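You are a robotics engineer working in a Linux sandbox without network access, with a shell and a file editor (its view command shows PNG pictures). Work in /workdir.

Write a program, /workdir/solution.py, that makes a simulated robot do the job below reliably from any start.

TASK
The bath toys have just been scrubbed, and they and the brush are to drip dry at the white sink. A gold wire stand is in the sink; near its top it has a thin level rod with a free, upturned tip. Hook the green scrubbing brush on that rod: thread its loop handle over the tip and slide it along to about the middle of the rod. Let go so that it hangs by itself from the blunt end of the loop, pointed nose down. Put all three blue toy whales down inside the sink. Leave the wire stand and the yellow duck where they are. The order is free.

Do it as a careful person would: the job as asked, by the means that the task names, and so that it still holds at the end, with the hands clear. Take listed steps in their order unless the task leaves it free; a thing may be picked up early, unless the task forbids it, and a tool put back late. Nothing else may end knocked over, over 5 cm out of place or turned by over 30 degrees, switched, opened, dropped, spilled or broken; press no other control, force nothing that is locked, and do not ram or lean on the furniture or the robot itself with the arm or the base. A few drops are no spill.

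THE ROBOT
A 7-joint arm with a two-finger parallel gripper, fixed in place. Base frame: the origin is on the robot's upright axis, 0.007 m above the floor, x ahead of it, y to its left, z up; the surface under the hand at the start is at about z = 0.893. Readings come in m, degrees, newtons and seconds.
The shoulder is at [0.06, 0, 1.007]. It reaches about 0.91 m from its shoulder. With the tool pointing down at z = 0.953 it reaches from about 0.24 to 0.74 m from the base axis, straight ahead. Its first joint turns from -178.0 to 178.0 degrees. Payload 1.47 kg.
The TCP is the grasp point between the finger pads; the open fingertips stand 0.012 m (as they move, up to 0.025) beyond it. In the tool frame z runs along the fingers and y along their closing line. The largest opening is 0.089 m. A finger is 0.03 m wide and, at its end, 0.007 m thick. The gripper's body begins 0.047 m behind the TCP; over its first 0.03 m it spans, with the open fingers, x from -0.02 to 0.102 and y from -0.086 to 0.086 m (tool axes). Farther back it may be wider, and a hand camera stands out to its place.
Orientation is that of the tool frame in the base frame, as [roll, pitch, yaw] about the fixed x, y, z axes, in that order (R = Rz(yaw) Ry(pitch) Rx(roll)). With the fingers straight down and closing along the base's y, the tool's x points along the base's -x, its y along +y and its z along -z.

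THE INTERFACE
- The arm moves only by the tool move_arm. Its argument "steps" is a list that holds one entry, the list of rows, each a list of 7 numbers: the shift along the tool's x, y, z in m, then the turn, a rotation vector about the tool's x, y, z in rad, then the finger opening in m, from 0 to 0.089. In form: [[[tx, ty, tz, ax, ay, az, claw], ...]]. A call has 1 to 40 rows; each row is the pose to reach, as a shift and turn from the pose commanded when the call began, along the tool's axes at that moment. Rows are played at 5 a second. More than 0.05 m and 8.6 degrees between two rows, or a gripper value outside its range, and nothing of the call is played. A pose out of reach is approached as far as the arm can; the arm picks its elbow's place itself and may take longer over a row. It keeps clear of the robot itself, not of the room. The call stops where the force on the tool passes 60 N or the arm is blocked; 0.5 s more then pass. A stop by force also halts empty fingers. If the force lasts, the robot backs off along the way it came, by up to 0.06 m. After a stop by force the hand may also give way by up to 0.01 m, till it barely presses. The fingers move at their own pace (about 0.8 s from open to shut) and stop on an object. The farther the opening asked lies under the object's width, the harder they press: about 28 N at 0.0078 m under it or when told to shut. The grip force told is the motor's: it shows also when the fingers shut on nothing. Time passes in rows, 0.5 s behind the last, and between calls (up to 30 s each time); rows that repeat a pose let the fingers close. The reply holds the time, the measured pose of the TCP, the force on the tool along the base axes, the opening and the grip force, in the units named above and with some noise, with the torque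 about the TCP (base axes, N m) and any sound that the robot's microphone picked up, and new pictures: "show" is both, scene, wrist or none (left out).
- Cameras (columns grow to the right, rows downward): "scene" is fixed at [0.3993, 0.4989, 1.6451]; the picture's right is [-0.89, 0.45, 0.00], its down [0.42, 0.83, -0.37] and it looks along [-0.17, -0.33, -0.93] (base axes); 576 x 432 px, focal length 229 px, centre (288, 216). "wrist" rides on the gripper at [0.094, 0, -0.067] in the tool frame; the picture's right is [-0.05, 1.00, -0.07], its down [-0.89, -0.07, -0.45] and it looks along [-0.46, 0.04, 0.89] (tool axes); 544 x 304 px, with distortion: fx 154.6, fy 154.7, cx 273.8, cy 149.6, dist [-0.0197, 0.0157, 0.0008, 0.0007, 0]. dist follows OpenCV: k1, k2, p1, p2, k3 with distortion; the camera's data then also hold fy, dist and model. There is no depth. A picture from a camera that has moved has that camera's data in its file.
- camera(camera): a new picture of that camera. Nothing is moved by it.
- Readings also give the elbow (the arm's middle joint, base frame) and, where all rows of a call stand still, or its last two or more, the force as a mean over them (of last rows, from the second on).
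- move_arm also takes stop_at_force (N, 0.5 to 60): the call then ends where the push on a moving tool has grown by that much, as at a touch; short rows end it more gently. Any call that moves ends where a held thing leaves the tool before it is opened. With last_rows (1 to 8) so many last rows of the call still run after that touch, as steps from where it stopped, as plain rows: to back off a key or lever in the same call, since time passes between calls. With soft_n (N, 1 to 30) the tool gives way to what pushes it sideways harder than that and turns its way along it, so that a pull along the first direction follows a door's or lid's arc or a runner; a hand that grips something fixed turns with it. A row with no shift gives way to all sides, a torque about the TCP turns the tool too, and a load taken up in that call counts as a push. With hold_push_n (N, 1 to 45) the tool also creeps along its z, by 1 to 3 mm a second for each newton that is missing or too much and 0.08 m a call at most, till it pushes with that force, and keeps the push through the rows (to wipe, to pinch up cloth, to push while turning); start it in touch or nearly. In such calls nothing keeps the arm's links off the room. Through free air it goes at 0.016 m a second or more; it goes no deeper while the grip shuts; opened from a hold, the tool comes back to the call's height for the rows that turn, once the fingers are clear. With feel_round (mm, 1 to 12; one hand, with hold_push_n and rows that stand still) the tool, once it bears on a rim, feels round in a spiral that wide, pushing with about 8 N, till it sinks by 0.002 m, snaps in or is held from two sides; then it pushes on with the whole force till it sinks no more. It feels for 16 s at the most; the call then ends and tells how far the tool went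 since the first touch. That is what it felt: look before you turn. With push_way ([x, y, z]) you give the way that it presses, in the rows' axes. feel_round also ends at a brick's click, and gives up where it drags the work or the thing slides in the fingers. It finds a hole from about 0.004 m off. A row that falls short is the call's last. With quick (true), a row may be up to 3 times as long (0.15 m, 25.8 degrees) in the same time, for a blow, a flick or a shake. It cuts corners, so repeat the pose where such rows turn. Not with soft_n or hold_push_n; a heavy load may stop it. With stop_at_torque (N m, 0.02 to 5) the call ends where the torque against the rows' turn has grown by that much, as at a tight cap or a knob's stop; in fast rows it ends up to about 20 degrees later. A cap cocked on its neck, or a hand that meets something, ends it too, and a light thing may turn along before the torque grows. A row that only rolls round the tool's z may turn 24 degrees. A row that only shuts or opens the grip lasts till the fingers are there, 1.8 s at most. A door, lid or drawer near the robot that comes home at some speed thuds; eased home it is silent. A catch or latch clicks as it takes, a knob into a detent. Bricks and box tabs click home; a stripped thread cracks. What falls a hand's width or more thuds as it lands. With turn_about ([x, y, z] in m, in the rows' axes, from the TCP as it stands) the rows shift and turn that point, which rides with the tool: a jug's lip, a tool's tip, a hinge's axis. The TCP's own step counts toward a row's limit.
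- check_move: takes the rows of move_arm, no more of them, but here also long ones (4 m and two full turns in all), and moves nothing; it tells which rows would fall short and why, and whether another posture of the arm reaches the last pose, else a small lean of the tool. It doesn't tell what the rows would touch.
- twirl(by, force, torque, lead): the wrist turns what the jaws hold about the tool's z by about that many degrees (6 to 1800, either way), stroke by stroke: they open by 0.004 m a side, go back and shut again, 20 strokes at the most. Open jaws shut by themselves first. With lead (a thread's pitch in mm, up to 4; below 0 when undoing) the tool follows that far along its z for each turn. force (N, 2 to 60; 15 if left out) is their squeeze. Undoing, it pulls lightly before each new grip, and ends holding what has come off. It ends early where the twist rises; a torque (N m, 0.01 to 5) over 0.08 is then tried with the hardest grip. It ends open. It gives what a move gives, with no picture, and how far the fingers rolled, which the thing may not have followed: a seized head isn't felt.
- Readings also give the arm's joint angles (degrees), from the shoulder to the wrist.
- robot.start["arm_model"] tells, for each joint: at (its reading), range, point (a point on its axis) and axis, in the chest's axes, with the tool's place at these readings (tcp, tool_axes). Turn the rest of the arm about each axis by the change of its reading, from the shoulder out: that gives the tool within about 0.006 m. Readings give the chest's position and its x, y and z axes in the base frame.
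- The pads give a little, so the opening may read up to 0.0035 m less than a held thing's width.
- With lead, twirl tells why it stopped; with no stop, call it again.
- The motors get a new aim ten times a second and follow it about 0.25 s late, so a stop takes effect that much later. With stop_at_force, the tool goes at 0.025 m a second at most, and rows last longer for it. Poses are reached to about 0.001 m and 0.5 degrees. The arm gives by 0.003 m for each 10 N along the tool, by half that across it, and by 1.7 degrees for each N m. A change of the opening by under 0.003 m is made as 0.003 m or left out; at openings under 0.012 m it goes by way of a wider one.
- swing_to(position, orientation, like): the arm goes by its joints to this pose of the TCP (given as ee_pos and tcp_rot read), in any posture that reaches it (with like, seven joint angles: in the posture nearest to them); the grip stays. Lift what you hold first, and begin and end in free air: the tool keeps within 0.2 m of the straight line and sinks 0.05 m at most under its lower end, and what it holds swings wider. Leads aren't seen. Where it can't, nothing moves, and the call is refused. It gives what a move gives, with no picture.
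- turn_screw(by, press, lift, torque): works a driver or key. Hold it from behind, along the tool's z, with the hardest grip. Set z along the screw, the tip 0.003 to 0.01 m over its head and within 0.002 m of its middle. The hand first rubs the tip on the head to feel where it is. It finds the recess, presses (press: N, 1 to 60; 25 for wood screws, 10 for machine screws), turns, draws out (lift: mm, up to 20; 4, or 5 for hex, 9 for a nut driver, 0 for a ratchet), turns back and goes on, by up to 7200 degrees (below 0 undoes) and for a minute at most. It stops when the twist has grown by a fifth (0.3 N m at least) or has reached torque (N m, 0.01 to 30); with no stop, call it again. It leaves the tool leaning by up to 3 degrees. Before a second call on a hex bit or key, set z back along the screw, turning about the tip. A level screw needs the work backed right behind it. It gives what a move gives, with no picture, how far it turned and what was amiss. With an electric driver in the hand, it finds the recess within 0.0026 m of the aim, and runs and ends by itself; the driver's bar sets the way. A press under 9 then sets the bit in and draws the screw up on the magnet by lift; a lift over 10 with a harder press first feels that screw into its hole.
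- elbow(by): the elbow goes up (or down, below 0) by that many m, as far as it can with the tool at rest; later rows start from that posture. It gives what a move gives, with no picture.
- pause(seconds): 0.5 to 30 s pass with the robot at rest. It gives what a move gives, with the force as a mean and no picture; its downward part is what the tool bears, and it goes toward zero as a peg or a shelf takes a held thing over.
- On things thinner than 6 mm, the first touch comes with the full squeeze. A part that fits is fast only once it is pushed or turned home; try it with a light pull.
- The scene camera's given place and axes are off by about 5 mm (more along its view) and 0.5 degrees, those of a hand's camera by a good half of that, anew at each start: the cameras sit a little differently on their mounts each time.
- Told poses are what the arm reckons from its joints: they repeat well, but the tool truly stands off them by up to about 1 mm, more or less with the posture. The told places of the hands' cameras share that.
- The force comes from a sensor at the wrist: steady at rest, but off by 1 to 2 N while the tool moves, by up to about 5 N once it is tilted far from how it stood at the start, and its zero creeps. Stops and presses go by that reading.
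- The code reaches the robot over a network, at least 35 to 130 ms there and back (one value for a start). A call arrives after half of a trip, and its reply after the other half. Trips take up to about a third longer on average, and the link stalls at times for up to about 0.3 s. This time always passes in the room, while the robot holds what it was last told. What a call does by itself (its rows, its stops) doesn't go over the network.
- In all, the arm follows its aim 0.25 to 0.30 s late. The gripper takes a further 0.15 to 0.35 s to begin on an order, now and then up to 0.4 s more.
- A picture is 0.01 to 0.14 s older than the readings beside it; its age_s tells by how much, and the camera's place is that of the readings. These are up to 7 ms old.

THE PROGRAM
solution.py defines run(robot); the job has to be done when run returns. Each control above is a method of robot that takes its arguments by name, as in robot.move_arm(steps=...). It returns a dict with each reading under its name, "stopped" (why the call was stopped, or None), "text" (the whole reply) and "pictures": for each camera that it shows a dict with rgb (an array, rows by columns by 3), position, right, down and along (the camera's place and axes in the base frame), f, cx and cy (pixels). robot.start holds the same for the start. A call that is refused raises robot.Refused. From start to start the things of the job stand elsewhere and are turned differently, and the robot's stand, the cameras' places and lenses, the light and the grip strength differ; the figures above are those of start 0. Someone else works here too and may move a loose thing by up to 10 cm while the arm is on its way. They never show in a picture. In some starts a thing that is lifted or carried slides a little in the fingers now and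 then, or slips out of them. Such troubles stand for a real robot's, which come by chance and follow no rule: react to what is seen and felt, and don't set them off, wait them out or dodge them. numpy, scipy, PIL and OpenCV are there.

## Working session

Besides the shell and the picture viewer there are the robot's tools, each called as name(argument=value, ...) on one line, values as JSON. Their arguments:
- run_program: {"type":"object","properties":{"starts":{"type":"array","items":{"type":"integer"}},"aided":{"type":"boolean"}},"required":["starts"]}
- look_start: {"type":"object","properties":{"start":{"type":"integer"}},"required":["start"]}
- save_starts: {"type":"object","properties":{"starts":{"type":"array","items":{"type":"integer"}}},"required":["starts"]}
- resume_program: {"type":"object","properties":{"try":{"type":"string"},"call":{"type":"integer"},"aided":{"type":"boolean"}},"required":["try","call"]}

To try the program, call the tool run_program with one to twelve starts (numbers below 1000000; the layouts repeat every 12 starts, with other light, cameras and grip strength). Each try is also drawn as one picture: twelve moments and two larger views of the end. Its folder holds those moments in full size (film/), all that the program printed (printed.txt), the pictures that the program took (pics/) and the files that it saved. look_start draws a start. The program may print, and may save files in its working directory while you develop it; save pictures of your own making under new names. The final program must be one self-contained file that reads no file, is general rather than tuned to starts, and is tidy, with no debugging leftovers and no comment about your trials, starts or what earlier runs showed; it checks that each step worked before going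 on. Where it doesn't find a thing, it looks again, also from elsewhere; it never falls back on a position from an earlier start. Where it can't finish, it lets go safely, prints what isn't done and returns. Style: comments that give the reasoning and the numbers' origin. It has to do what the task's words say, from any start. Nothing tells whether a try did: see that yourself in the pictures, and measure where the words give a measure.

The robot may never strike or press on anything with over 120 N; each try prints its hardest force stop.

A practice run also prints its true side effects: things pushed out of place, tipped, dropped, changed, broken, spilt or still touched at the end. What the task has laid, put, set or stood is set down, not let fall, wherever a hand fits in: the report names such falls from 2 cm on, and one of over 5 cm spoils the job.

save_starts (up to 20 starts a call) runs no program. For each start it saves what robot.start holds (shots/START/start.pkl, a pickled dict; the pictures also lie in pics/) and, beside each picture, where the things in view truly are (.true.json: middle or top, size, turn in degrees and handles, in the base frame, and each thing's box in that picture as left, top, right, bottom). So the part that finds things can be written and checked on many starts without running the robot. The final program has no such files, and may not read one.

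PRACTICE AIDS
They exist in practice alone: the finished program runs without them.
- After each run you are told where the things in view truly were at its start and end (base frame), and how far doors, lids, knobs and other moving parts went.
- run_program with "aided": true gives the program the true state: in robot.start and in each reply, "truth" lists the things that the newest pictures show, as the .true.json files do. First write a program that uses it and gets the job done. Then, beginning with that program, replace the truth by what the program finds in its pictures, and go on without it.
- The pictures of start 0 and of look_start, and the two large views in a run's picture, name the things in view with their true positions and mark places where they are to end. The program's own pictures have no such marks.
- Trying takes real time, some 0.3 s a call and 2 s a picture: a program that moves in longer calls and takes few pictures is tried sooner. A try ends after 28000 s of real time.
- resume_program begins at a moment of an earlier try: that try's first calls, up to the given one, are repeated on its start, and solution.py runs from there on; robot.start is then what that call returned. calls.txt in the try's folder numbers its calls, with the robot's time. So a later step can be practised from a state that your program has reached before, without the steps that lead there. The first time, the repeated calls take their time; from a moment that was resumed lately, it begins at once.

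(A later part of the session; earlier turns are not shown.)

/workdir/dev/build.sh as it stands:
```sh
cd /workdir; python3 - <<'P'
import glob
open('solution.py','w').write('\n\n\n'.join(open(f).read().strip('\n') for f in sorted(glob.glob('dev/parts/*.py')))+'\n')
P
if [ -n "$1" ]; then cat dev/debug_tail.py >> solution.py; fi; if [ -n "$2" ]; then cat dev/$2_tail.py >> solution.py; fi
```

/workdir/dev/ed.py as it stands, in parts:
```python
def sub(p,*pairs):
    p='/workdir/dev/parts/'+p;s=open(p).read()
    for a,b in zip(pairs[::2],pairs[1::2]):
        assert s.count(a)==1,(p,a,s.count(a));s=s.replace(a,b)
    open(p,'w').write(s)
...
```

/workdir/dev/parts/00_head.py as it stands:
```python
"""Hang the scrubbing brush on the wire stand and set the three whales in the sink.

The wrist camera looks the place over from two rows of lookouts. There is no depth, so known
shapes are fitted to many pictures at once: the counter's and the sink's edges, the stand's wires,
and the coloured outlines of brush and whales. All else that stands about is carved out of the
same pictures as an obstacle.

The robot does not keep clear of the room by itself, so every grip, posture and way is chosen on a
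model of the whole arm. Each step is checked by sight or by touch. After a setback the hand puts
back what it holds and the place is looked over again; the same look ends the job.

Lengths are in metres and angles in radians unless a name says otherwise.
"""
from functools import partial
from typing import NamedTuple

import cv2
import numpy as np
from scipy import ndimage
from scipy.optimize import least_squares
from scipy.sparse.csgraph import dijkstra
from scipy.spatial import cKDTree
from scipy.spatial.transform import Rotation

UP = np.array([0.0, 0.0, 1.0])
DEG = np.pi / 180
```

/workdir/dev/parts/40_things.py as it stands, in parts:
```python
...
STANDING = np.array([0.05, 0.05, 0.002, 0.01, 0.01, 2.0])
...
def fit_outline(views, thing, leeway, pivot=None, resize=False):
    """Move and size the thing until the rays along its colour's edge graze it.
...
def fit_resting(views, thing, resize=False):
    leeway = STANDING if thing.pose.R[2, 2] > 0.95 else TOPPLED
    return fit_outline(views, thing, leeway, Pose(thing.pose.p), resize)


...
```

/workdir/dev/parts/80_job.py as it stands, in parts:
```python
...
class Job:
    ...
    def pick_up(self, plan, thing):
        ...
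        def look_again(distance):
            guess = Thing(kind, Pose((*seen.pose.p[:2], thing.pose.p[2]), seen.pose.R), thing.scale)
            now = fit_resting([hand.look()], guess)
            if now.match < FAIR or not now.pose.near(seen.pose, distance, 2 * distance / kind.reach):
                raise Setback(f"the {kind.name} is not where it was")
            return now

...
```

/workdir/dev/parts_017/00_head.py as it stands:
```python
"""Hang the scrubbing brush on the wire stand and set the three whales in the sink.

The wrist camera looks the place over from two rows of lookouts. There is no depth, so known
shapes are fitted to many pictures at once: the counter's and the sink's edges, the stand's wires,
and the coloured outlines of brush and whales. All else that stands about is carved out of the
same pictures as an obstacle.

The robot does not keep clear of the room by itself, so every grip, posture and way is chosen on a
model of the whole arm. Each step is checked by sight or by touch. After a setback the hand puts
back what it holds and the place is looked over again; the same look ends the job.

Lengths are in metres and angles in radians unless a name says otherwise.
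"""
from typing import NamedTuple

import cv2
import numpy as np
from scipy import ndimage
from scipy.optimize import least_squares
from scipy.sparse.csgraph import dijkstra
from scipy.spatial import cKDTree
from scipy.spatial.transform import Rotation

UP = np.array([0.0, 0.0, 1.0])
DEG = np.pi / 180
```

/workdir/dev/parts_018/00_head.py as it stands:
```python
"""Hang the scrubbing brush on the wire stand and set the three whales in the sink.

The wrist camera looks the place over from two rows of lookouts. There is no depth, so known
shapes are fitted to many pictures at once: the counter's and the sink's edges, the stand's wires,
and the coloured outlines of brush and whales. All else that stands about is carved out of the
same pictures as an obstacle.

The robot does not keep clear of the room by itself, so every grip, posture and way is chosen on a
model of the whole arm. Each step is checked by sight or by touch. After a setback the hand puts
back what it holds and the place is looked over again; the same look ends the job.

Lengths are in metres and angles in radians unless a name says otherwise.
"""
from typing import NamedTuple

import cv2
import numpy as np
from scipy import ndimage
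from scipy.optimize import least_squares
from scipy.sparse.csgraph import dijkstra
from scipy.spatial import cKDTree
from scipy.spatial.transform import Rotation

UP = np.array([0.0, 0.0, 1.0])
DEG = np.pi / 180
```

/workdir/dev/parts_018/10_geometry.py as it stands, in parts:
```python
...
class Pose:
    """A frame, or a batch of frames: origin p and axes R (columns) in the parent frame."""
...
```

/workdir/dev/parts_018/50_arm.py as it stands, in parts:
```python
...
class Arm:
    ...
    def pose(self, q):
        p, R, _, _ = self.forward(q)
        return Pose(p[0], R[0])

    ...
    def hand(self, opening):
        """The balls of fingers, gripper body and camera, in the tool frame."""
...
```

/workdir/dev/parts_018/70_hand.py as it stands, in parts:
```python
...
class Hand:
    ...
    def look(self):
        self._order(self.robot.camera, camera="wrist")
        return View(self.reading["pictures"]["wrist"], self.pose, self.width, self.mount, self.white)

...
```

```bash
cd /workdir && for f in 40_things 42_stand 44_clutter 50_arm 70_hand; do cat dev/parts/$f.py; echo; done
```

```text
# ---------------------------------------------------------------- finding whales and brush

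class Kind(NamedTuple):
    name: str
    colour: str
    balls: np.ndarray  # the parts that have this colour
    bulk: np.ndarray  # all of it, coarsely
    reach: float  # from the origin to the farthest part
    middle: np.ndarray
    rests: list  # the ways it can lie, upright first: its roll in degrees and the height of its middle
    shadow: float  # width of the shade round its foot
    size_spread: float
    grip_widths: tuple  # what the fingers may read on it


class Thing:
    """A thing as it was seen: pose, size factor, and how well its outline matched (0 to 1)."""

    def __init__(self, kind, pose, scale=1.0, match=0.0):
        self.kind, self.pose, self.scale, self.match = kind, pose, scale, match

    @property
    def balls(self):
        return placed(self.pose, self.kind.balls, self.scale)

    @property
    def bulk(self):
        return placed(self.pose, self.kind.bulk, self.scale)

    def veiled(self, origins, rays):
        """How deep each ray goes into the brush's bristles before it comes to the green."""
        below = self.pose.inv(origins)[:, 2] < PLATE[0]
        if self.kind is WHALES or not below.any():
            return np.zeros(len(rays))
        return below * -nearest_balls(origins, rays, placed(self.pose, BRISTLES))[0]


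WHALES = Kind("whale", "blue", WHALE, WHALE[::2], reach=0.052,
              middle=np.zeros(3), rests=[(0, WHALE_REST)] + [(roll, 0.022) for roll in (-115, -57, 57, 115)],
              shadow=0.014, size_spread=0.08, grip_widths=(0.015, 0.056))
BRUSHES = Kind("brush", "green", BRUSH, np.vstack([BRISTLES, BRUSH[::9]]), reach=0.1,
               middle=0.04 * UP, rests=[(0, 0.04)],
               shadow=0.021, size_spread=0.005, grip_widths=(0.018, 0.032))
# A brush that has slipped out of the fingers may lie on its side, on the edges of its plate and its bar.
FALLEN = BRUSHES._replace(name="fallen brush", middle=0.055 * UP, rests=[(-105, 0.02), (105, 0.02)],
                          shadow=0.01, grip_widths=(0.011, 0.045))
# The leeway of a thing's shift and turn: on a level top, on the rod, and (in tool axes) in the fingers.
STANDING = np.array([0.05, 0.05, 0.002, 0.01, 0.01, 2.0])
TOPPLED = np.array([0.05, 0.05, 0.003, 0.2, 0.2, 2.0])
HANGING = np.array([0.004, 0.03, 0.01, 0.2, 0.2, 0.05])
GRIPPED = np.array([0.004, 0.0015, 0.004, 0.006, 0.12, 0.006])
# An outline that is a pixel off all round overlaps by 0.8, one laid on a larger patch of its colour by 0.6.
# GOOD tells these apart; FAIR does where a thing is expected, and may be shaded or partly hidden.
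GOOD, FAIR = 0.72, 0.55


def nearest_balls(origins, rays, balls):
    """For each ray: by how much it misses the solid (below 0: a hit), and the ball it is nearest."""
    middle = balls[:, :3].mean(axis=0)
    centres, origins = (balls[:, :3] - middle).astype(np.float32), origins - middle
    feet = (origins - np.sum(origins * rays, axis=1, keepdims=True) * rays).astype(np.float32)
    square = (np.sum(centres ** 2, axis=1) + np.sum(feet ** 2, axis=1)[:, None]
              - 2 * feet @ centres.T - (rays.astype(np.float32) @ centres.T) ** 2)
    gaps = np.sqrt(np.abs(square)) - balls[:, 3].astype(np.float32)
    return gaps.min(axis=1), gaps.argmin(axis=1)


def fit_outline(views, thing, leeway, pivot=None, resize=False):
    """Move and size the thing until the rays along its colour's edge graze it.

    `leeway` says how far it is expected to shift along and turn about the axes of the frame
    `pivot`, or its own.
    """
    pivot = pivot or thing.pose
    edges = np.concatenate([v.outline(thing.kind.colour) for v in views])
    aside = np.linalg.norm(np.cross(thing.pose.p - edges[:, 0], edges[:, 1]), axis=1)
    edges = edges[aside < thing.kind.reach + 0.02]
    origins, rays, outward = edges[::len(edges) // 600 + 1].transpose(1, 0, 2)
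    prior = np.diag(1 / np.r_[leeway, thing.kind.size_spread if resize else 1e-4] ** 2)
    x = np.zeros(7)
    fitted = Thing(thing.kind, thing.pose, thing.scale)
    for blur in np.geomspace(0.012, 0.001, 12):  # edges farther off than this count little
        balls = fitted.balls
        gap, index = nearest_balls(origins, rays, balls)
        centre, radius = balls[index, :3], balls[index, 3]
        depth = np.sum((centre - origins) * rays, axis=1)
        out, lever = unit(origins + depth[:, None] * rays - centre), centre - fitted.pose.p
        slope = np.column_stack([out @ pivot.R, np.cross(centre - pivot(x[:3]), out) @ pivot.R,
                                 np.sum(out * lever, axis=1) + radius])
        noise = 0.001 + np.abs(depth) / views[0].K[0, 0]  # the model's error and one pixel
        weight = 0.1 / noise ** 2 / (1 + (gap / (blur + noise)) ** 2) ** 2  # ten neighbours err alike
        weight *= np.sum(out * outward, axis=1) > 0.2  # a neighbour's edge faces the other way
        weight *= fitted.veiled(origins, rays) < 0.002
        x += np.linalg.solve(slope.T * weight @ slope + prior, slope.T @ (weight * gap) - prior @ x)
        x[6] = np.clip(x[6], -0.16, 0.12)  # sizes differ by some percent only
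        fitted = Thing(thing.kind, pivot @ Pose().nudged(x[:3], x[3:6]) @ pivot.inv @ thing.pose,
                       thing.scale * np.exp(x[6]))
    fitted.match = overlap(views, fitted)
    return fitted


def overlap(views, thing):
    """Intersection over union of the thing's outline and the colour around it."""
    balls, shares, weights = thing.balls, [], []
    box = np.stack(np.meshgrid(*[(-1, 1)] * 3), axis=-1).reshape(-1, 1, 3)
    around = (balls[::3, :3] + box * (0.6 * balls[::3, 3:] + 0.008)).reshape(-1, 3)
    for view in views:
        pixels = view.project(around)
        low, high = np.maximum(pixels.min(axis=0), 0), np.minimum(pixels.max(axis=0), view.size)
        if np.any(high - low < 8) or view.pose.inv(thing.pose.p)[2] < 0.02:
            continue
        grid = np.stack(np.meshgrid(*np.linspace(low, high, 28).T), axis=-1)
        colour, seen = view.sample(view.mask(thing.kind.colour), grid)
        eye, rays = view.pose.p[None], view.rays(grid[seen])
        gap, veiled = nearest_balls(eye, rays, balls)[0], thing.veiled(eye, rays)
        inside = (gap < 0.0005) & (veiled < 0.002)
        fringe = (veiled >= 0.002) & (veiled < 0.009)  # the plate shows through the outer bristles
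        colour = (colour[seen] > 127) & (gap < 0.012) & ~fringe
        if inside.sum() > 40:
            shares.append(np.sum(inside & colour) / np.sum(inside | colour))
            weights.append(np.sqrt(inside.sum() * np.prod(high - low)))
    return np.average(shares, weights=weights) if shares else 0.0


def colour_votes(views, colour, points):
    """The share of the views that see this colour at each point of a 2-D array."""
    samples = [v.sample(v.mask(colour), v.project(points)) for v in views]
    return sum(mask / 255 * seen for mask, seen in samples) / (sum(seen for _, seen in samples) + 0.2)


def fit_resting(views, thing, resize=False):
    leeway = STANDING if thing.pose.R[2, 2] > 0.95 else TOPPLED
    return fit_outline(views, thing, leeway, Pose(thing.pose.p), resize)


def find_at(views, kind, place):
    """The thing at about this place of a level surface, whichever way it points and on whichever side it lies."""
    fits = []
    for roll, rest in kind.rests:
        best = Thing(kind, Pose(place) @ Pose(-kind.middle))
        for turns in (8, 4):  # first from the rough place, then from the fitted one
            axes = turn("z", heading(best.pose) + np.arange(turns) * 2 * np.pi / turns) @ turn("x", roll * DEG)
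            guesses = [Pose((*best.pose(kind.middle)[:2], place[2] + rest), R) @ Pose(-kind.middle) for R in axes]
            best = max((fit_resting(views, Thing(kind, guess), True) for guess in guesses), key=lambda t: t.match)
        fits.append(best)
    return max(fits, key=lambda t: t.match + 0.03 * (t is fits[0]))  # a freer fit matches a little better anyway


def matching(things, least):
    return [thing for thing in things if thing.match > least]


def find_things(views, kind, grid, most):
    """Things of this kind that stand on the level surface of `grid`, the best match first."""
    votes = colour_votes(views, kind.colour, grid + kind.rests[0][1] * UP)
    cell = np.linalg.norm(grid[0, 1] - grid[0, 0])
    # A patch of the thing's size stands out from its surroundings; a wide one does not.
    patch = ndimage.gaussian_filter(votes, 0.3 * kind.reach / cell)
    patch -= 0.8 * ndimage.gaussian_filter(votes, kind.reach / cell)
    peaks = (patch == ndimage.maximum_filter(patch, int(kind.reach / cell))) & (patch > 0.12)
    found = [find_at(views, kind, place) for place in grid[peaks][np.argsort(-patch[peaks])][:most + 4]]
    distinct = []
    for thing in sorted(found, key=lambda t: -t.match):
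        if all(np.linalg.norm(thing.pose.p - other.pose.p) > 0.03 for other in distinct):
            distinct.append(thing)
    return distinct

# ---------------------------------------------------------------- finding the wire stand

def wire_image(view):
    """How much each pixel looks like thin gold wire: less blue than what is on both sides of it."""
    red, _, blue = np.log(cv2.GaussianBlur(view.rgb.astype(np.float32), (0, 0), 0.6) + 20).transpose(2, 0, 1)
    gold = cv2.morphologyEx(red - 1.3 * blue, cv2.MORPH_TOPHAT, cv2.getStructuringElement(cv2.MORPH_ELLIPSE, (11, 11)))
    return np.maximum(gold - 0.05, 0)


def wire_response(profile):
    return ndimage.gaussian_filter1d(profile, 2.0, axis=1) - 0.03


def find_stand(views, room):
    """The stand's frame: every place in the sink and every turn is tried against the wires seen."""
    cell, margin = 0.005, 24
    images = [np.minimum(cv2.dilate(wire_image(v), np.ones((3, 3))), 0.25) for v in views]
    dots = np.concatenate([along_line(wire, 0.015) for wire in STAND_WIRES]) + ROD_HEIGHT * UP
    grid = level_grid((-0.25 - margin * cell, 0.12 + margin * cell),
                      (-0.23 - margin * cell, 0.23 + margin * cell), 0, cell)
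    layers = {}
    for z in np.unique(dots[:, 2]):
        points = room(grid + z * UP)
        samples = [v.sample(image, v.project(points)) for v, image in zip(views, images)]
        layers[z] = sum(wire * seen for wire, seen in samples) / (sum(seen for _, seen in samples) + 1)
    rows, columns = np.subtract(grid.shape[:2], 2 * margin)
    best = (-1, None)
    for R in turn("z", np.arange(0, 360, 4) * DEG):
        cells = np.round(dots @ R.T / cell).astype(int) + margin
        score = sum(layers[z][i:i + rows, j:j + columns] for z, (i, j, _) in zip(dots[:, 2], cells))
        i, j = np.unravel_index(np.argmax(score), score.shape)
        if score[i, j] > best[0]:
            best = score[i, j], room @ Pose(grid[i + margin, j + margin] + ROD_HEIGHT * UP, R)
    return best[1]


def refine_stand(views, stand):
    """One view alone tells no depth, so then the stand keeps its height."""
    images = [wire_image(v) for v in views]
    return fit_lines(views, images, stand, STAND_WIRES, wire_response, (8, 5, 3, 3), level=len(views) == 1)


def on_rod(stand, along, x, swing=0.0):
    """The brush's pose so far along the rod, with the rod at this x in its loop.

    The nose points down and the loop away from the uprights. The brush leans by 14 degrees, which
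    puts its centre of mass (at z = 0.035) under the rod, so that it does not swing when let go.
    """
    R = turn("z", swing) @ turn("x", 14 * DEG) @ np.array([[0, -1, 0], [0, 0, 1], [-1, 0, 0.0]])
    return stand @ Pose((along, 0, 0), R) @ Pose((-x, 0, -0.049))


def find_hanging(views, stand):
    """The brush as it would hang on the rod; its match tells whether it does."""
    guesses = [Thing(BRUSHES, on_rod(stand, along, LOOP_END)) for along in (-0.04, 0, 0.04)]
    return max((fit_outline(views, guess, HANGING) for guess in guesses), key=lambda t: t.match)

# ---------------------------------------------------------------- whatever else stands about

def strangeness(rgb, seen):
    """0 where a plan picture has the colour of the plain surface about that place, 1 where not."""
    colour = np.log(rgb.astype(np.float32) + 20)
    tint = colour - colour.mean(axis=2, keepdims=True)
    off = np.abs(tint - np.median(tint[seen], axis=0)).max(axis=2)
    plain = seen & (off <= max(0.035, np.median(off[seen])))
    ground = np.median(colour[plain], axis=0)
    for width in (0, 41, 25, 19, 19):  # the ground colour follows light and glare ever more closely
        if width:
            weighted = np.dstack([colour * plain[..., None], plain]).astype(np.float32)
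            weighted = cv2.blur(cv2.blur(weighted, (width, width)), (width, width))
            ground = (weighted[..., :3] + 0.01 * ground) / (weighted[..., 3:] + 0.01)
        spread, axes = np.linalg.eigh(np.cov((colour - ground)[plain].T))
        spread = np.sqrt(np.abs(spread) + np.array([0.007, 0.009, 0.04]) ** 2)
        distance = np.linalg.norm((colour - ground) @ (axes / spread).astype(np.float32), axis=2)
        smooth = cv2.blur(np.minimum(distance, 8), (3, 3))
        plain = seen & (smooth <= max(3, np.percentile(smooth[seen], 30)))
    return cv2.morphologyEx(np.clip((distance - 3) / 2, 0, 1), cv2.MORPH_CLOSE, np.ones((3, 3)))


def carve_heights(views, room, plane, floor, known):
    """Heights over the floor, for the cells of a level grid: a visual hull.

    A point is filled where three in four of the views that see it see something strange there.
    The pictures are read through `plane`; what the `known` balls hide counts as not seen.
    """
    cell, plans = plane[0, 1, 1] - plane[0, 0, 1], []
    for view in views:
        eye = room.inv(view.pose.p)
        rgb, seen = view.sample(cv2.GaussianBlur(view.rgb, (0, 0), 0.7), view.project(room(plane)))
        seen &= np.linalg.norm(plane - eye, axis=2) < 2.5 * (eye[2] - plane[0, 0, 2])
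        seen[seen] = nearest_balls(eye[None], unit(plane[seen] - eye), known)[0] > 0
        if seen.sum() > 2000:
            plans.append((eye, np.dstack([strangeness(rgb, seen) * seen, seen]).astype(np.float32)))
    levels, votes = np.arange(0.005, TALLEST, 0.005), []
    for level in levels:
        total = np.zeros(plane.shape[:2] + (2,))
        for eye, plan in plans:
            zoom = (eye[2] - plane[0, 0, 2]) / (eye[2] - floor - level)
            shift = (1 - zoom) * (eye - plane[0, 0])[1::-1] / cell
            total += cv2.warpAffine(plan, np.column_stack([zoom * np.eye(2), shift]), plan.shape[1::-1],
                                    flags=cv2.INTER_LINEAR | cv2.WARP_INVERSE_MAP)
        votes.append((total[..., 0] - 0.75 * total[..., 1] + 0.02) / (total[..., 1] + 1))
    filled = np.cumsum(votes, axis=0)  # things stand on the floor: a column fills from below
    heights = np.where(filled.max(axis=0) > 0.1, levels[filled.argmax(axis=0)], 0)
    return ndimage.grey_opening(heights, 3)


def footprint(grid, balls, margin):
    """The cells of a level grid that lie under the balls or within the margin beside them."""
    cells = grid.reshape(-1, 3)
    return (nearest_balls(cells, UP[None], balls)[0] < margin).reshape(grid.shape[:2])


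def counter_clutter(views, room, things):
    """Rows (x, y, top) in the room frame of what stands on the counter besides these things."""
    grid = level_grid((COUNTER_FRONT + 0.008, WALL - 0.015), (COUNTER_END + 0.008, 1.5), 0, 0.004)
    solids = [placed(room.inv, np.vstack([t.balls[::2], t.bulk])) for t in things]
    known = np.vstack([*solids, DRAIN])
    heights = carve_heights(views, room, grid, 0, known + [0, 0, 0, 0.004])
    for thing, solid in zip(things, solids):
        heights[footprint(grid, solid, thing.kind.shadow)] = 0
    heights *= ndimage.binary_opening(heights > 0, np.ones((5, 5)))

    # A hull rises like a tent over a broad thing. A coloured patch that all views agree on at
    # the height of a sponge or a tub, and that is broader than any bottle, is such a thing's top.
    for colour, top in (("green", 0.032), ("blue", 0.05)):
        patches, _ = ndimage.label(ndimage.binary_closing(
            (colour_votes(views, colour, room(grid + top * UP)) > 0.6)
            & ~footprint(grid, known, 0.006), iterations=2))
        broad = (np.bincount(patches.ravel())[patches] * 0.004 ** 2 > 0.0045) & (patches > 0)
        if broad.any():
            away = ndimage.distance_transform_edt(~broad) * 0.004
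            heights = np.where(away < 0.03, np.minimum(heights, top), heights)
            heights[away < 0.005] = top
    return np.dstack([grid[..., :2], heights])[heights > 0]


def sink_clutter(views, room, stand, things):
    """Rows (x, y, top) in the room frame of what stands in the sink besides the stand and these things."""
    grid = level_grid(SINK_X, (-SINK_SIDE, SINK_SIDE), RIM, 0.003)
    wires = np.vstack([STAND[STAND[:, 2] > -0.21], BASKET]) + [0, 0, 0, 0.007]
    known = np.vstack([placed(room.inv @ stand, wires), DRAIN]
                      + [placed(room.inv, t.bulk) + [0, 0, 0, 0.01] for t in things])
    heights = carve_heights(views, room, grid, SINK_FLOOR, known)
    heights *= ndimage.binary_opening((heights > 0) & ~footprint(grid, known, 0.012), np.ones((6, 6)))
    return np.dstack([grid[..., :2], heights + SINK_FLOOR])[heights > 0]

# ---------------------------------------------------------------- the arm's model

class Arm:
    """Kinematics and bulk of arm and hand. Postures come in batches: rows of 7 joint angles."""

    def __init__(self, start, camera):
        model = start["arm_model"]
        chest = Pose(start["chest position"], np.transpose(start["chest axes"]))
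        self.at = np.radians(model["at"])
        # Close to a joint's end the arm swings its elbow round to go on; 8 degrees keep it from that.
        self.low, self.high = (np.radians(model["range"]) + [8 * DEG, -8 * DEG]).T
        self.points = chest(np.vstack([model["point"], model["tcp"]]))
        self.axes = unit(np.array(model["axis"]) @ chest.R.T)
        self.tool = Rotation.from_matrix(chest.R @ np.transpose(model["tool_axes"])).as_matrix()
        self.shoulder, self.camera = self.points[0], camera

    def forward(self, q):
        """The TCP, the tool's axes, and a point and the axis of every joint."""
        q = np.atleast_2d(q)
        R, place = np.tile(np.eye(3), (len(q), 1, 1)), self.shoulder
        points, axes = np.empty((2, len(q), 7, 3))
        for j, axis in enumerate(self.axes):
            points[:, j], axes[:, j] = place, R @ axis
            angle, cross = (q[:, j] - self.at[j])[:, None, None], np.cross(np.eye(3), axis)
            R = R @ (np.eye(3) + np.sin(angle) * cross + (1 - np.cos(angle)) * (cross @ cross))
            place = place + R @ (self.points[j + 1] - self.points[j])
        return place, R @ self.tool, points, axes

    def pose(self, q):
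        p, R, _, _ = self.forward(q)
        return Pose(p[0], R[0])

    def solve(self, p, R, q, rounds=20):
        """The postures near `q` that bring the tool to these poses, and which of them get there."""
        q = np.array(np.atleast_2d(q), float)
        for _ in range(rounds):
            tcp, tool, points, axes = self.forward(q)
            miss = np.hstack([p - tcp, 0.3 * Rotation.from_matrix(R @ tool.transpose(0, 2, 1)).as_rotvec()])
            if np.abs(miss).max() < 1e-4:
                break
            J = np.concatenate([np.cross(axes, tcp[:, None] - points), 0.3 * axes], axis=2)
            step = (J @ np.linalg.solve(J.transpose(0, 2, 1) @ J + 2e-4 * np.eye(6), miss[..., None]))[..., 0]
            step /= np.maximum(1, np.abs(step).max(axis=1, keepdims=True) / 0.4)
            q = np.clip(q + step, self.low, self.high)
            q[:, 3] = np.maximum(q[:, 3], STRAIGHT_ELBOW)
        return q, np.linalg.norm(miss, axis=1) < 0.001

    def seeds(self, tools, swivel):
        """Elbow-up postures that face these poses, the elbow swung aside by `swivel`."""
        bearing = np.arctan2(*(tools.p - self.shoulder).T[1::-1])
        q = np.radians([0, 0, 0, 100, 0, 80, 0]) + np.outer(bearing, [1, 0, 0, 0, 0, 0, 0])
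        q += np.outer(swivel, [1, 0, -1, 0, 0, 0, 0])
        twist = self.forward(q)[1].transpose(0, 2, 1) @ tools.R
        q[:, 6] = np.arctan2(twist[:, 1, 0] - twist[:, 0, 1], twist[:, 0, 0] + twist[:, 1, 1])
        return q

    def hand(self, opening):
        """The balls of fingers, gripper body and camera, in the tool frame."""
        y, z = opening / 2, fingertip(opening)
        finger = [chain(0.012, (x, y + 0.0035, z - 0.005, 0.005), (x, y + 0.006, z - 0.038, 0.008))
                  for x in (-0.01, 0, 0.01)]
        link = chain(0.018, (0, y + 0.009, z - 0.053, 0.015), (0, y + 0.024, -0.052, 0.02))
        body = [chain(0.03, (x, 0.033, -0.072, 0.027), (x, 0.02, -0.13, 0.029)) for x in (-0.013, 0.013)]
        camera = chain(0.025, (*self.camera((0, 0, -0.012)), 0.023), (0.04, 0, -0.13, 0.015))
        return np.vstack([mirrored(np.vstack(finger + [link] + body)), camera, (-0.048, 0, -0.115, 0.03)])

    def bulk(self, q, hand):
        """The balls of the arm's links and of `hand` in each posture: centres and radii."""
        tcp, tool, points, axes = self.forward(q)
        joint, other = LINKS[:, :2].astype(int).T
        ahead, aside, across = LINKS[:, 2:5].T[..., None]
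        links = (points[:, joint] + ahead * axes[:, joint] + aside * axes[:, other]
                 + across * np.cross(axes[:, joint], axes[:, other]))
        carried = tcp[:, None] + hand[:, :3] @ tool.transpose(0, 2, 1)
        return np.concatenate([links, carried], axis=1), np.r_[LINKS[:, 5], hand[:, 3]]

# ---------------------------------------------------------------- the robot

WIDE_OPEN = 0.089


class Setback(Exception):
    """A step did not go as planned; the place has to be looked over before going on."""


class Refusal(Setback):
    """The robot did not take an order, and has not moved."""


class Hand:
    """The robot's controls, in terms of postures and base-frame poses."""

    def __init__(self, robot):
        self.robot, self.reading, self.opening = robot, robot.start, WIDE_OPEN
        self.mount, self.white = Pose(), np.ones(3, np.float32)
        self.arm = Arm(robot.start, self.pose.inv @ self.look().pose)

    def _order(self, control, **arguments):
        try:
            self.reading = {**self.reading, **control(**arguments)}
        except self.robot.Refused as refusal:
            raise Refusal(f"the robot refuses a move ({refusal})") from refusal

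    @property
    def pose(self):
        axes = Rotation.from_euler("xyz", self.reading["tcp_rot"], degrees=True)
        return Pose(self.reading["ee_pos"], axes.as_matrix())

    @property
    def posture(self):
        return np.radians(self.reading["joint angles"])

    @property
    def width(self):
        return self.reading["gripper_width"]

    @property
    def shut(self):
        """Whether the fingers have met: nothing here is thinner than 5 mm."""
        return self.width < 0.005

    def look(self):
        self._order(self.robot.camera, camera="wrist")
        return View(self.reading["pictures"]["wrist"], self.pose, self.width, self.mount, self.white)

    def grip(self, opening):
        """Open or shut the fingers; the repeated rows cover the gripper's late start."""
        self.opening = float(opening)
        self._order(self.robot.move_arm, steps=[[[0, 0, 0, 0, 0, 0, self.opening]] * 3])

    def move(self, goal, speed=0.12, touch=None):
        """Go straight to a pose, or until the force has grown by `touch`; True if it was reached."""
        step = self.pose.inv @ goal
        step = np.r_[step.p, Rotation.from_matrix(step.R).as_rotvec()]
        # A row lasts 0.2 s and may turn 8.6 degrees; a call has 40 rows at most.
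        count = max(min(np.linalg.norm(step[:3]) / (0.2 * speed), 39), np.linalg.norm(step[3:]) / (5 * DEG))
        rows = [[*(share * step).tolist(), self.opening] for share in np.linspace(0, 1, int(count) + 2)[1:]]
        self._order(self.robot.move_arm, steps=[rows], **({"stop_at_force": touch} if touch else {}))
        return not self.reading["stopped"]

    def swing(self, posture, halvings=3):
        """Go to a posture by the joints, in halves where the tool would stray from the straight line."""
        start, goal = self.posture, self.arm.pose(posture)
        path = self.arm.forward(np.linspace(start, posture, 15))[0]
        stray = np.linalg.norm(path - np.linspace(path[0], path[-1], 15), axis=1).max()
        sink = path[[0, -1], 2].min() - path[:, 2].min()
        if (stray < 0.12 and sink < 0.03) or not halvings:  # swing_to allows 0.2 and 0.05
            try:
                self._order(self.robot.swing_to, position=goal.p.tolist(), like=np.degrees(posture).tolist(),
                            orientation=Rotation.from_matrix(goal.R).as_euler("xyz", degrees=True).tolist())
            except Refusal:
                if not halvings:
                    raise
            else:
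                if self.reading["stopped"]:
                    raise Setback(f"the arm was stopped ({self.reading['stopped']})")
                return
        self.swing((start + posture) / 2, halvings - 1)
        self.swing(posture, halvings - 1)
```

```bash
cd /workdir && cat dev/parts/60_planning.py; cat dev/sink_tail.py; cat dev/ed.py
```

```text
# ---------------------------------------------------------------- planning

BRUSH_OPENING, WHALE_OPENING = 0.06, 0.076  # these leave 13 mm or more on either side


def skin(balls):
    """Points about 7 mm apart on the balls' surfaces (on golden-angle spirals)."""
    points = []
    for *centre, radius in balls:
        count = int(np.clip(4 * np.pi * (radius / 0.007) ** 2, 6, 500))
        z, angle = np.linspace(-1, 1, count), np.arange(count) * 137.5 * DEG
        ring = np.sqrt(1 - z ** 2)
        points.append(centre + radius * np.column_stack([ring * np.cos(angle), ring * np.sin(angle), z]))
    return np.vstack(points)


class Planner:
    """Rates postures and ways by how near they come to furniture, clutter and loose things.

    A cost of about 1 is a touch. Costs are soft, as the clutter's hull is larger than the clutter.
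    Leaning and twisting cost far less than that, so they only choose among ways that are free.
    """

    def __init__(self, arm, room, clutter, solids, random):
        self.arm, self.room, self.random = arm, room, random
        foot = np.where(clutter[:, 1] > SINK_SIDE, 0, SINK_FLOOR)
        columns = [(clutter - down * UP)[clutter[:, 2] - down > foot] for down in np.arange(0, TALLEST, 0.012)]
        self.tree = cKDTree(np.vstack([room(np.vstack(columns)), skin(np.vstack([PEDESTAL, *solids]))]))

    def distance(self, points):
        distance = self.tree.query(points, eps=0.1, distance_upper_bound=0.11)[0]
        local = self.room.inv(points).astype(np.float32)
        for box in FURNITURE.astype(np.float32):
            x, y, z = (np.maximum(low - local[..., k], local[..., k] - high) for k, (low, high) in enumerate(box))
            outside = np.sqrt(x.clip(0) ** 2 + y.clip(0) ** 2 + z.clip(0) ** 2)
            distance = np.minimum(distance, outside + np.maximum(np.maximum(x, y), z).clip(max=0))
        return distance

    def risk(self, q, hand, berth=0.0):
        """The cost of each posture. A fingertip wants 7 mm of room, the arm 30 mm, plus the berth."""
        centres, radii = self.arm.bulk(q, hand)
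        gaps = self.distance(centres) - radii
        # The hand's bulky parts also have to clear the upper arm and the forearm.
        bulky = (np.arange(len(radii)) >= len(LINKS)) & (radii > 0.015)
        own = np.linalg.norm(centres[:, bulky, None] - centres[:, None, :11], axis=3) - radii[:11]
        gaps[:, bulky] = np.minimum(gaps[:, bulky], own.min(axis=2) - radii[bulky] + berth)
        return (1 - gaps / (0.004 + 0.6 * radii + berth)).clip(0) ** 3 @ (radii / 0.03)

    def rate(self, way, hand, cost, q):
        """Follow batches of tool poses, one after the other, from `q`: the postures and the total costs."""
        cost, q, postures = np.array(cost, float), np.array(np.broadcast_to(q, (len(cost), 7))), []
        for poses in way:
            alive = np.flatnonzero(cost < np.inf)
            if len(alive):
                solved, reached = self.arm.solve(poses[alive].p, poses[alive].R, q[alive])
                if postures:  # a large change of posture on a short way means a singular one nearby
                    cost[alive] += 3 * (np.abs(solved - q[alive]).max(axis=1) - 0.5).clip(0)
                else:  # the elbow up and the wrist unturned leave most room for later corrections
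                    cost[alive] += 0.08 * solved[:, 2] ** 2 + 0.03 * solved[:, 4] ** 2
                cost[alive] += (np.abs(solved[:, 6]) - 150 * DEG).clip(0) + (42 * DEG - solved[:, 3]).clip(0)
                q[alive] = solved
                cost[alive[~reached]] = np.inf
                cost[alive[reached]] += self.risk(solved[reached], hand)
            postures.append(q.copy())
        return np.stack(postures, axis=1), cost

    def search(self, make, size, opening, first=700):
        """The cheapest plan that `make` gives for `size` numbers between -1 and 1 each, with the hand so far open.

        `make` turns the hand's balls and a batch of such numbers into (ways, postures, costs). The best
        of a random draw are bred by differential evolution, the longer the dearer they still are.
        """
        draw, hand = self.random, self.arm.hand(opening)
        x = draw.uniform(-1, 1, (first, size))
        cost = make(hand, *x.T)[2]
        for generation in range(45):
            order = np.argsort(cost)[:36]
            x, cost = x[order], cost[order]
            if cost[0] < 0.015 * generation or cost[-1] < 1.02 * cost[0]:
                break
            parent, a, b = x[(len(x) * draw.random((3, 100)) ** [[2], [1], [1]]).astype(int)]
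            young = parent + draw.uniform(0.3, 1, (100, 1)) * (a - b) * (draw.random(a.shape) < 0.85)
            young = (young + draw.normal(0, 0.1 / (1 + generation), a.shape)).clip(-1, 1)
            x, cost = np.vstack([x, young]), np.r_[cost, make(hand, *young.T)[2]]
        way, postures, cost = make(hand, *x[[np.argmin(cost)]].T)
        return Plan([poses[0] for poses in way], postures[0], cost[0], opening)

    def waypoints(self, start, goal, count=160):
        """Postures that may be of use between two others: raised and drawn in, or high and in between."""
        draw = self.random.uniform
        via = start + (goal - start) * draw(-0.6, 1.6, (count, 1)).clip(0, 1)
        high = via.copy()
        high[:, 0] += self.random.normal(0, 0.15, count)
        high[:, 1], high[:, 3] = draw(-0.5, 0.5, count), draw(0.9, 1.7, count)
        high[:, [2, 4]] *= draw(0, 1, (count, 1))
        high[:, 5] = np.pi - high[:, 1] - high[:, 3] - draw(0, 0.8, count)  # the tool down or tilted outward
        via[::2] += (high - via)[::2] * draw(0.2, 1.3, (count // 2, 1)).clip(max=1)
        p, R, _, _ = self.arm.forward(via[1::2])
        p += draw([-0.06, -0.06, 0.03], [0.06, 0.06, 0.3], p.shape)
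        p[:, :2] -= (p - self.arm.shoulder)[:, :2] * draw(0, 0.2, (len(p), 1))
        via[1::2] = self.arm.solve(p, R, via[1::2], 10)[0]
        return via.clip(self.arm.low, self.arm.high)

    def route(self, start, goal, hand, laden):
        """Postures that lead from start to goal by straight joint moves, and the worst risk on the way."""
        def rate_leg(a, b):
            length = np.linalg.norm((b - a) * LEVERS)
            q = np.linspace(a, b, int(length / 0.035) + 3)
            # The berth shrinks towards both ends, which lie close to the work.
            from_ends = np.minimum(np.abs(q - start).max(axis=1), np.abs(q - goal).max(axis=1))
            risk = self.risk(q, hand, np.minimum(0.06 * from_ends, 0.03)[:, None]) * (from_ends > 0)
            over_floor = np.mean(self.room.inv(self.arm.forward(q)[0])[:, 0] < SINK_X[0])
            return risk.sum() + laden * length * over_floor, risk.max()  # wet things go over the counter

        direct = rate_leg(start, goal)
        if direct[0] < 0.03:
            return [goal], direct[1]
        via = self.waypoints(start, goal)
        nodes = np.vstack([start, via[np.argsort(self.risk(via, hand, 0.03).round(1), kind="stable")[:70]], goal])
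        for power, stop in ((2, 0.001), (1, 0.04)):  # first by short hops, then by short cuts among these
            costs = stop + 0.3 * np.linalg.norm((nodes - nodes[:, None]) * LEVERS, axis=2) ** power
            risks, legs = {}, [None]
            while not all(leg in risks for leg in legs):  # only what looks cheapest is looked into
                for a, b in set(legs) - set(risks) - {None}:
                    cost, risk = rate_leg(nodes[a], nodes[b])
                    costs[a, b] = costs[b, a] = costs[a, b] + cost
                    risks[a, b] = risks[b, a] = risk
                before, path = dijkstra(costs, indices=0, return_predecessors=True)[1], [len(nodes) - 1]
                while path[0]:
                    path.insert(0, before[path[0]])
                legs = list(zip(path, path[1:]))
            nodes = nodes[path]
        return nodes[1:], max(risks[leg] for leg in legs)


class Plan(NamedTuple):
    way: list  # tool poses
    postures: np.ndarray  # one for each pose
    cost: float
    opening: float


def tool_down(yaw, pitch, roll, flip):
    """Tool axes that point down and close along y, with the camera on the +x side (-x if flipped),
    rolled about x, pitched to point towards +x, and then yawed."""
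    return turn("z", yaw) @ turn("y", -pitch) @ turn("x", roll + np.pi) @ turn("z", np.pi * flip)


def lookout(arm, bearing, reach, height, tilt, roll):
    """The posture with the TCP so far out and so high, the tool tilted outward and the wrist rolled."""
    tcp = np.r_[arm.shoulder[:2] + (reach, 0), height]
    q = arm.solve(tcp, tool_down(0, tilt, 0, 0), np.radians([0, -20, 0, 90, 0, 60, 0]))[0][0]
    return np.r_[q[0] + bearing, q[1:6], roll]


def survey_postures(arm, room, roll, shift):
    """Two rows of lookouts along sink and counter, which keep the fingers 5 cm over the stand.

    In the first the camera is on the robot's side and looks outward; in the second it is on the
    wall's side and looks down. The farther out a lookout is, the more the tool has to tilt.
    """
    postures = []
    for x, ys, ahead, reaches, tilts, height, wrist in (
            (-0.33, np.linspace(-0.15, 0.79, 6), 0.09, (0.34, 0.42, 0.6), (0, 0, 20), 0.39, roll),
            (-0.12, np.linspace(0.8, -0.15, 7), -0.04, (0.44, 0.5, 0.68), (28, 28, 40), 0.37, 0)):
        for y in ys:
            over = room((x, y + shift, 0)) - arm.shoulder
            reach = np.clip(np.hypot(*over[:2]) + ahead, reaches[0], reaches[-1])
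            postures.append(lookout(arm, np.arctan2(over[1], over[0]), reach, room.p[2] + height,
                                    np.interp(reach, reaches, tilts) * DEG, wrist))
    return postures


def picking_way(tools):
    """From the grip back to where the fingertips hover 3 cm or more over the thing."""
    back = unit(UP - 0.5 * tools.R[..., 2])
    return [tools.nudged(distance * back) for distance in (0, 0.03, 0.075)]


def body_grips(whale, yaw, pitch, roll, flip):
    """Tool poses across the whale's body, and their costs."""
    yaw, roll = 0.8 * yaw, 0.4 * roll
    tools = Pose(whale.pose.p, tool_down(heading(whale.pose) + yaw, pitch, roll, flip))
    # The fingertips go 12 mm past the body's middle, or as far as leaves 6 mm under them.
    lift = (np.abs(tools.R[:, 2]) @ [0.015, 0.034, 0.012] + 0.006 - WHALE_REST * whale.scale).clip(0)
    # A pad (15 mm to either side) must not meet a fluke: squeezed askew, the whale creeps and pops out.
    flukes = [tools.inv(whale.pose((FLUKES + (0, y, 0)) * whale.scale)) for y in (-0.012, 0.012)]
    snag = (0.026 - np.abs(flukes)[..., 0].min(axis=0)).clip(0)
    return ((tools @ Pose((0, 0, -0.011))).nudged(np.outer(lift, UP)),
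            2 * yaw ** 2 + 0.5 * pitch ** 2 + roll ** 2 + 0.5 * (lift / 0.009) ** 4 + (snag * yaw / 0.001) ** 2)


def fluke_grips(whale, yaw, pitch, roll, flip):
    """The same across its flukes, slanting towards its head: the whale then hangs 5 cm lower."""
    axes = tool_down(heading(whale.pose) + 0.2 * yaw, 0.8 * pitch - 0.55, 0.2 * roll, flip)
    return (Pose(whale.pose(FLUKES * whale.scale), axes) @ Pose((0, 0, -0.015)),
            1 + yaw ** 2 + pitch ** 2 + roll ** 2)


def hanging_way(stand, held, swing):
    """Tool poses for a brush held so: before the tip, at it, past it, at the middle, lowered, and backed off.

    The brush is 51 mm wide, so it sets out 3 cm before the tip. The fingers back off 6 cm from the bar.
    """
    way = [on_rod(stand, along, LOOP_MIDDLE, swing) @ held.inv for along in (-0.125, -0.075, -0.052, 0)]
    way.append(on_rod(stand, 0, LOOP_END, swing) @ held.inv)
    return way + [way[-1] @ Pose((0, 0, -0.085))]


def rate_hanging(planner, stand, held, hand, swing, swivel, cost=0):
    way = hanging_way(stand, held, 0.25 * swing)
    return way, *planner.rate(way, hand, cost + swing ** 2, planner.arm.seeds(way[0], swivel))


def plan_brush(planner, brush, stand):
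    """Plans for taking the brush and for hanging it up.

    The grip is on the loop's bar, pitched towards the nose, so that the hand hangs it up from above.
    The camera is at the blunt end: from there it sees how the loop lies against the rod.
    """
    def make(hand, along, pitch, roll, swivel, swing, later_swivel):
        pitch, roll = (20 + 25 * pitch) * DEG, 0.2 * roll
        grips = Pose(BAR + np.outer(along + 1, [0.006, 0, 0]), tool_down(0, pitch, roll, True))
        grips = grips @ Pose((0, 0, -BAR_DEPTH))
        cost = 1.5 * (pitch - 20 * DEG) ** 2 + 20 * roll ** 2 + 0.02 * along ** 2
        way = picking_way(brush.pose @ grips)
        postures, cost = planner.rate(way, hand, cost, planner.arm.seeds(way[0], swivel))
        return way, postures, rate_hanging(planner, stand, grips.inv, hand, swing, later_swivel, cost)[2]

    taking = planner.search(make, 6, BRUSH_OPENING)
    held = taking.way[0].inv @ brush.pose
    return taking, planner.search(partial(rate_hanging, planner, stand, held), 2, BRUSH_OPENING, 300)


def plan_parking(planner, held, opening, lean):
    """A way from a free place of the counter, where a brush held so leans so far, back and up."""
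    def make(hand, x, y, yaw, more, swivel):
        spots = planner.room(np.column_stack([np.interp(x, (-1, 1), (COUNTER_FRONT + 0.11, WALL - 0.2)),
                                              np.interp(y, (-1, 1), (COUNTER_END + 0.11, 0.95)), 0 * x]))
        brushes = Pose(spots, turn("z", 4 * yaw) @ turn("x", lean + np.sign(lean) * more * 7 * DEG))
        cost = 0.1 * (1 + more) + 5 * (np.linalg.norm(spots - planner.arm.shoulder, axis=1) - 0.6).clip(0)
        for along in (-0.05, 0, 0.05):  # room for it to rock, and to be gripped anew
            cost += 30 * (1 - planner.tree.query(brushes((along, 0, 0.04)))[0] / 0.08).clip(0) ** 2
        tools = brushes.nudged(np.outer(depth_below(brushes.R, FALLEN.bulk), UP)) @ held.inv
        back = tools @ Pose((0, 0, -0.08))
        way = [tools, back, back.nudged(0.07 * UP), tools.nudged(0.1 * UP)]
        return way, *planner.rate(way, hand, cost, planner.arm.seeds(tools, swivel))

    return planner.search(make, 5, opening, 3000)


def plan_fallen(planner, brush):
    """Plans for taking a fallen brush and for standing it up: a finger in its loop would leave the rod no room.

    Held by its bar, it is let go at a lean of 16 degrees. That keeps the hand off the counter, and is half
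    of what it rights itself from (half its foot over the height of its centre of mass). With no room at its
    bar, it is held across plate and bristles, and first laid in a free place.
    """
    def make(spot, beyond, cost, hand, along, pitch, roll, flip, swivel):
        slant = np.sign(brush.pose.R[2, 1]) * (8 + 14 * roll) * DEG  # best is half of its own 15 degrees
        tools = Pose(brush.pose(spot + np.outer(along, [0.015, 0, 0])),
                     tool_down(heading(brush.pose), 0.35 * pitch, slant, flip < 0)) @ Pose((0, 0, -beyond))
        way = [tools @ Pose((0, 0, -back)) for back in (0, 0.04, 0.085)]
        cost = cost + 0.1 * along ** 2 + 1.5 * (pitch ** 2 + roll ** 2)
        return way, *planner.rate(way, hand, cost, planner.arm.seeds(tools, swivel))

    choices = []
    # The bar is 16 mm thick, plate and bristles are 37; the loop leaves a finger 8 mm on either side.
    for z, beyond, opening, lean, detour in ((BAR[2], 0.0195, 0.032, 16, 0), (PLATE[1] / 2, 0.028, 0.055, 95, 1.5)):
        pinch = np.array([-0.006, 0, z])
        choices.append((planner.search(partial(make, pinch, beyond, detour), 5, opening), pinch, lean * DEG))
    taking, pinch, lean = min(choices, key=lambda choice: choice[0].cost)
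    # The pads turn it until its faces lie flat on them.
    normal, closing = brush.pose.R[:, 2], taking.way[0].R[:, 1]
    squared = (brush.pose @ Pose(pinch)).nudged(0, np.cross(normal, closing) / (normal @ closing)) @ Pose(-pinch)
    return taking, plan_parking(planner, taking.way[0].inv @ squared, taking.opening + 0.008,
                                np.copysign(lean, brush.pose.R[2, 1]))


def plan_setting_down(planner, held, opening):
    """A way from free floor of the sink up to over its rim, for a whale held so."""
    room = planner.room

    def make(hand, x, y, yaw, tilt_x, tilt_y, swivel, short, out_x, out_y):
        spots = np.column_stack([np.interp(x, (-1, 1), SINK_X), SINK_SIDE * y, np.full_like(x, SINK_FLOOR)])
        # Only where rim and stand leave the wrist no room does the hand stop short of the floor.
        short = 0.035 * short.clip(0)
        whales = Pose(room(spots), tool_down(4 * yaw, 0, 0, 0) @ held.R).nudged(
            np.outer(short, UP), 0.65 * np.column_stack([tilt_x, tilt_y, 0 * x]))
        whales = whales.nudged(np.outer(depth_below(whales.R, WHALE), UP))
        # A whale that is let go on its nose rocks back onto its belly; leaning sideways it may roll over.
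        cost = 2 * (1 - whales.R[:, 2, 2]) + 2 * whales.R[:, 2, 1] ** 2 + 100 * short + 150 * (short - 0.012).clip(0)
        for part, need in (((0, 0, 0), 0.045), (FLUKES, 0.025)):  # room for body and tail
            over = np.column_stack([whales(part)[:, :2], room(spots)[:, 2] + 0.045])
            cost += 30 * (1 - planner.distance(over) / need).clip(0) ** 2
        cost += 100 * (0.075 - np.linalg.norm((spots - DRAIN[0, :3])[:, :2], axis=1)).clip(0)
        out = np.column_stack([0.08 * out_x, 0.08 * out_y, 0 * x])
        cost += 0.05 * (out_x ** 2 + out_y ** 2)
        way = [(whales @ held.inv).nudged(share * (out + 0.4 * UP)) for share in np.linspace(0, 1, 8) ** 1.3]
        return way, *planner.rate(way, hand, cost, planner.arm.seeds(way[0], swivel))

    plan = planner.search(make, 9, opening, 1500)
    others = [planner.search(make, 9, opening, 3000) for _ in range(2) if plan.cost > 2]
    return min([plan, *others], key=lambda p: p.cost)


def plan_whale(planner, whale):
    """Plans for taking the whale and for setting it down: by its body, or by its flukes if that leaves more room."""
    def make(hand, yaw, pitch, roll, side, swivel):
        tools, cost = grips(whale, yaw, pitch, roll, side < 0)
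        way = picking_way(tools)
        return way, *planner.rate(way, hand, cost, planner.arm.seeds(tools, swivel))

    choices = {}
    for grips, opening in ((body_grips, 0.066), (fluke_grips, 0.044)):
        taking = planner.search(make, 5, WHALE_OPENING)
        leaving = plan_setting_down(planner, taking.way[0].inv @ whale.pose, opening)
        choices[taking.cost + leaving.cost] = taking, leaving
        if min(choices) < 1.5:
            break
    return choices[min(choices)]

# ======== DEV ONLY: the first hang_up drops the brush into the sink instead
_hang = Job.hang_up
def _drop(self, plan):
    Job.hang_up = _hang
    hand, held, P = self.hand, self.load.pose, self.planner()
    def make(h, yaw, sw, x):
        t = Pose(self.room(np.array([-.12, -.1, 0.0]) + np.outer(x, [.04, 0, 0])), turn('z', 4 * yaw)) @ held.inv
        return [t], *P.rate([t], h, 0 * x, P.arm.seeds(t, sw))
    self.travel(P.search(make, 3, .06).postures[0]); up = hand.pose
    hand.move(up.nudged(-.12 * UP)); hand.grip(.06); hand.move(up); self.load = None
    raise Setback('TEST: dropped in sink')
Job.hang_up = _drop
def sub(p,*pairs):
    p='/workdir/dev/parts/'+p;s=open(p).read()
    for a,b in zip(pairs[::2],pairs[1::2]):
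        assert s.count(a)==1,(p,a,s.count(a));s=s.replace(a,b)
    open(p,'w').write(s)
def between(p,a,b,new):
    p='/workdir/dev/parts/'+p;s=open(p).read();i=s.index(a);j=s.index(b,i) if b else len(s)
    open(p,'w').write(s[:i]+new+s[j:])
```

```bash
cd /workdir && python3 - <<'P'
import sys; sys.path.insert(0,'dev')
from ed import *
sub('80_job.py',"            now = fit_resting([hand.look()], guess)\n","            now = fit_outline([hand.look()], guess, STANDING, Pose(guess.pose.p))  # one view tells no lean\n")
sub('00_head.py',"back what it holds and the place is looked over again; the same look ends the job.\n","back what it holds and the place is looked over again; the same look ends the job. A brush that has\nslipped out and fallen on its side is first stood up again.\n")
P
sh dev/build.sh dbg && timeout 550 python3 dev/smoke.py 017_start102 2>&1 | tail -5; sh dev/build.sh dbg sink; awk 'length>120' dev/parts/*.py | wc -l
```

```text
The brush hangs on the rod and the whales are in the sink.

0
```

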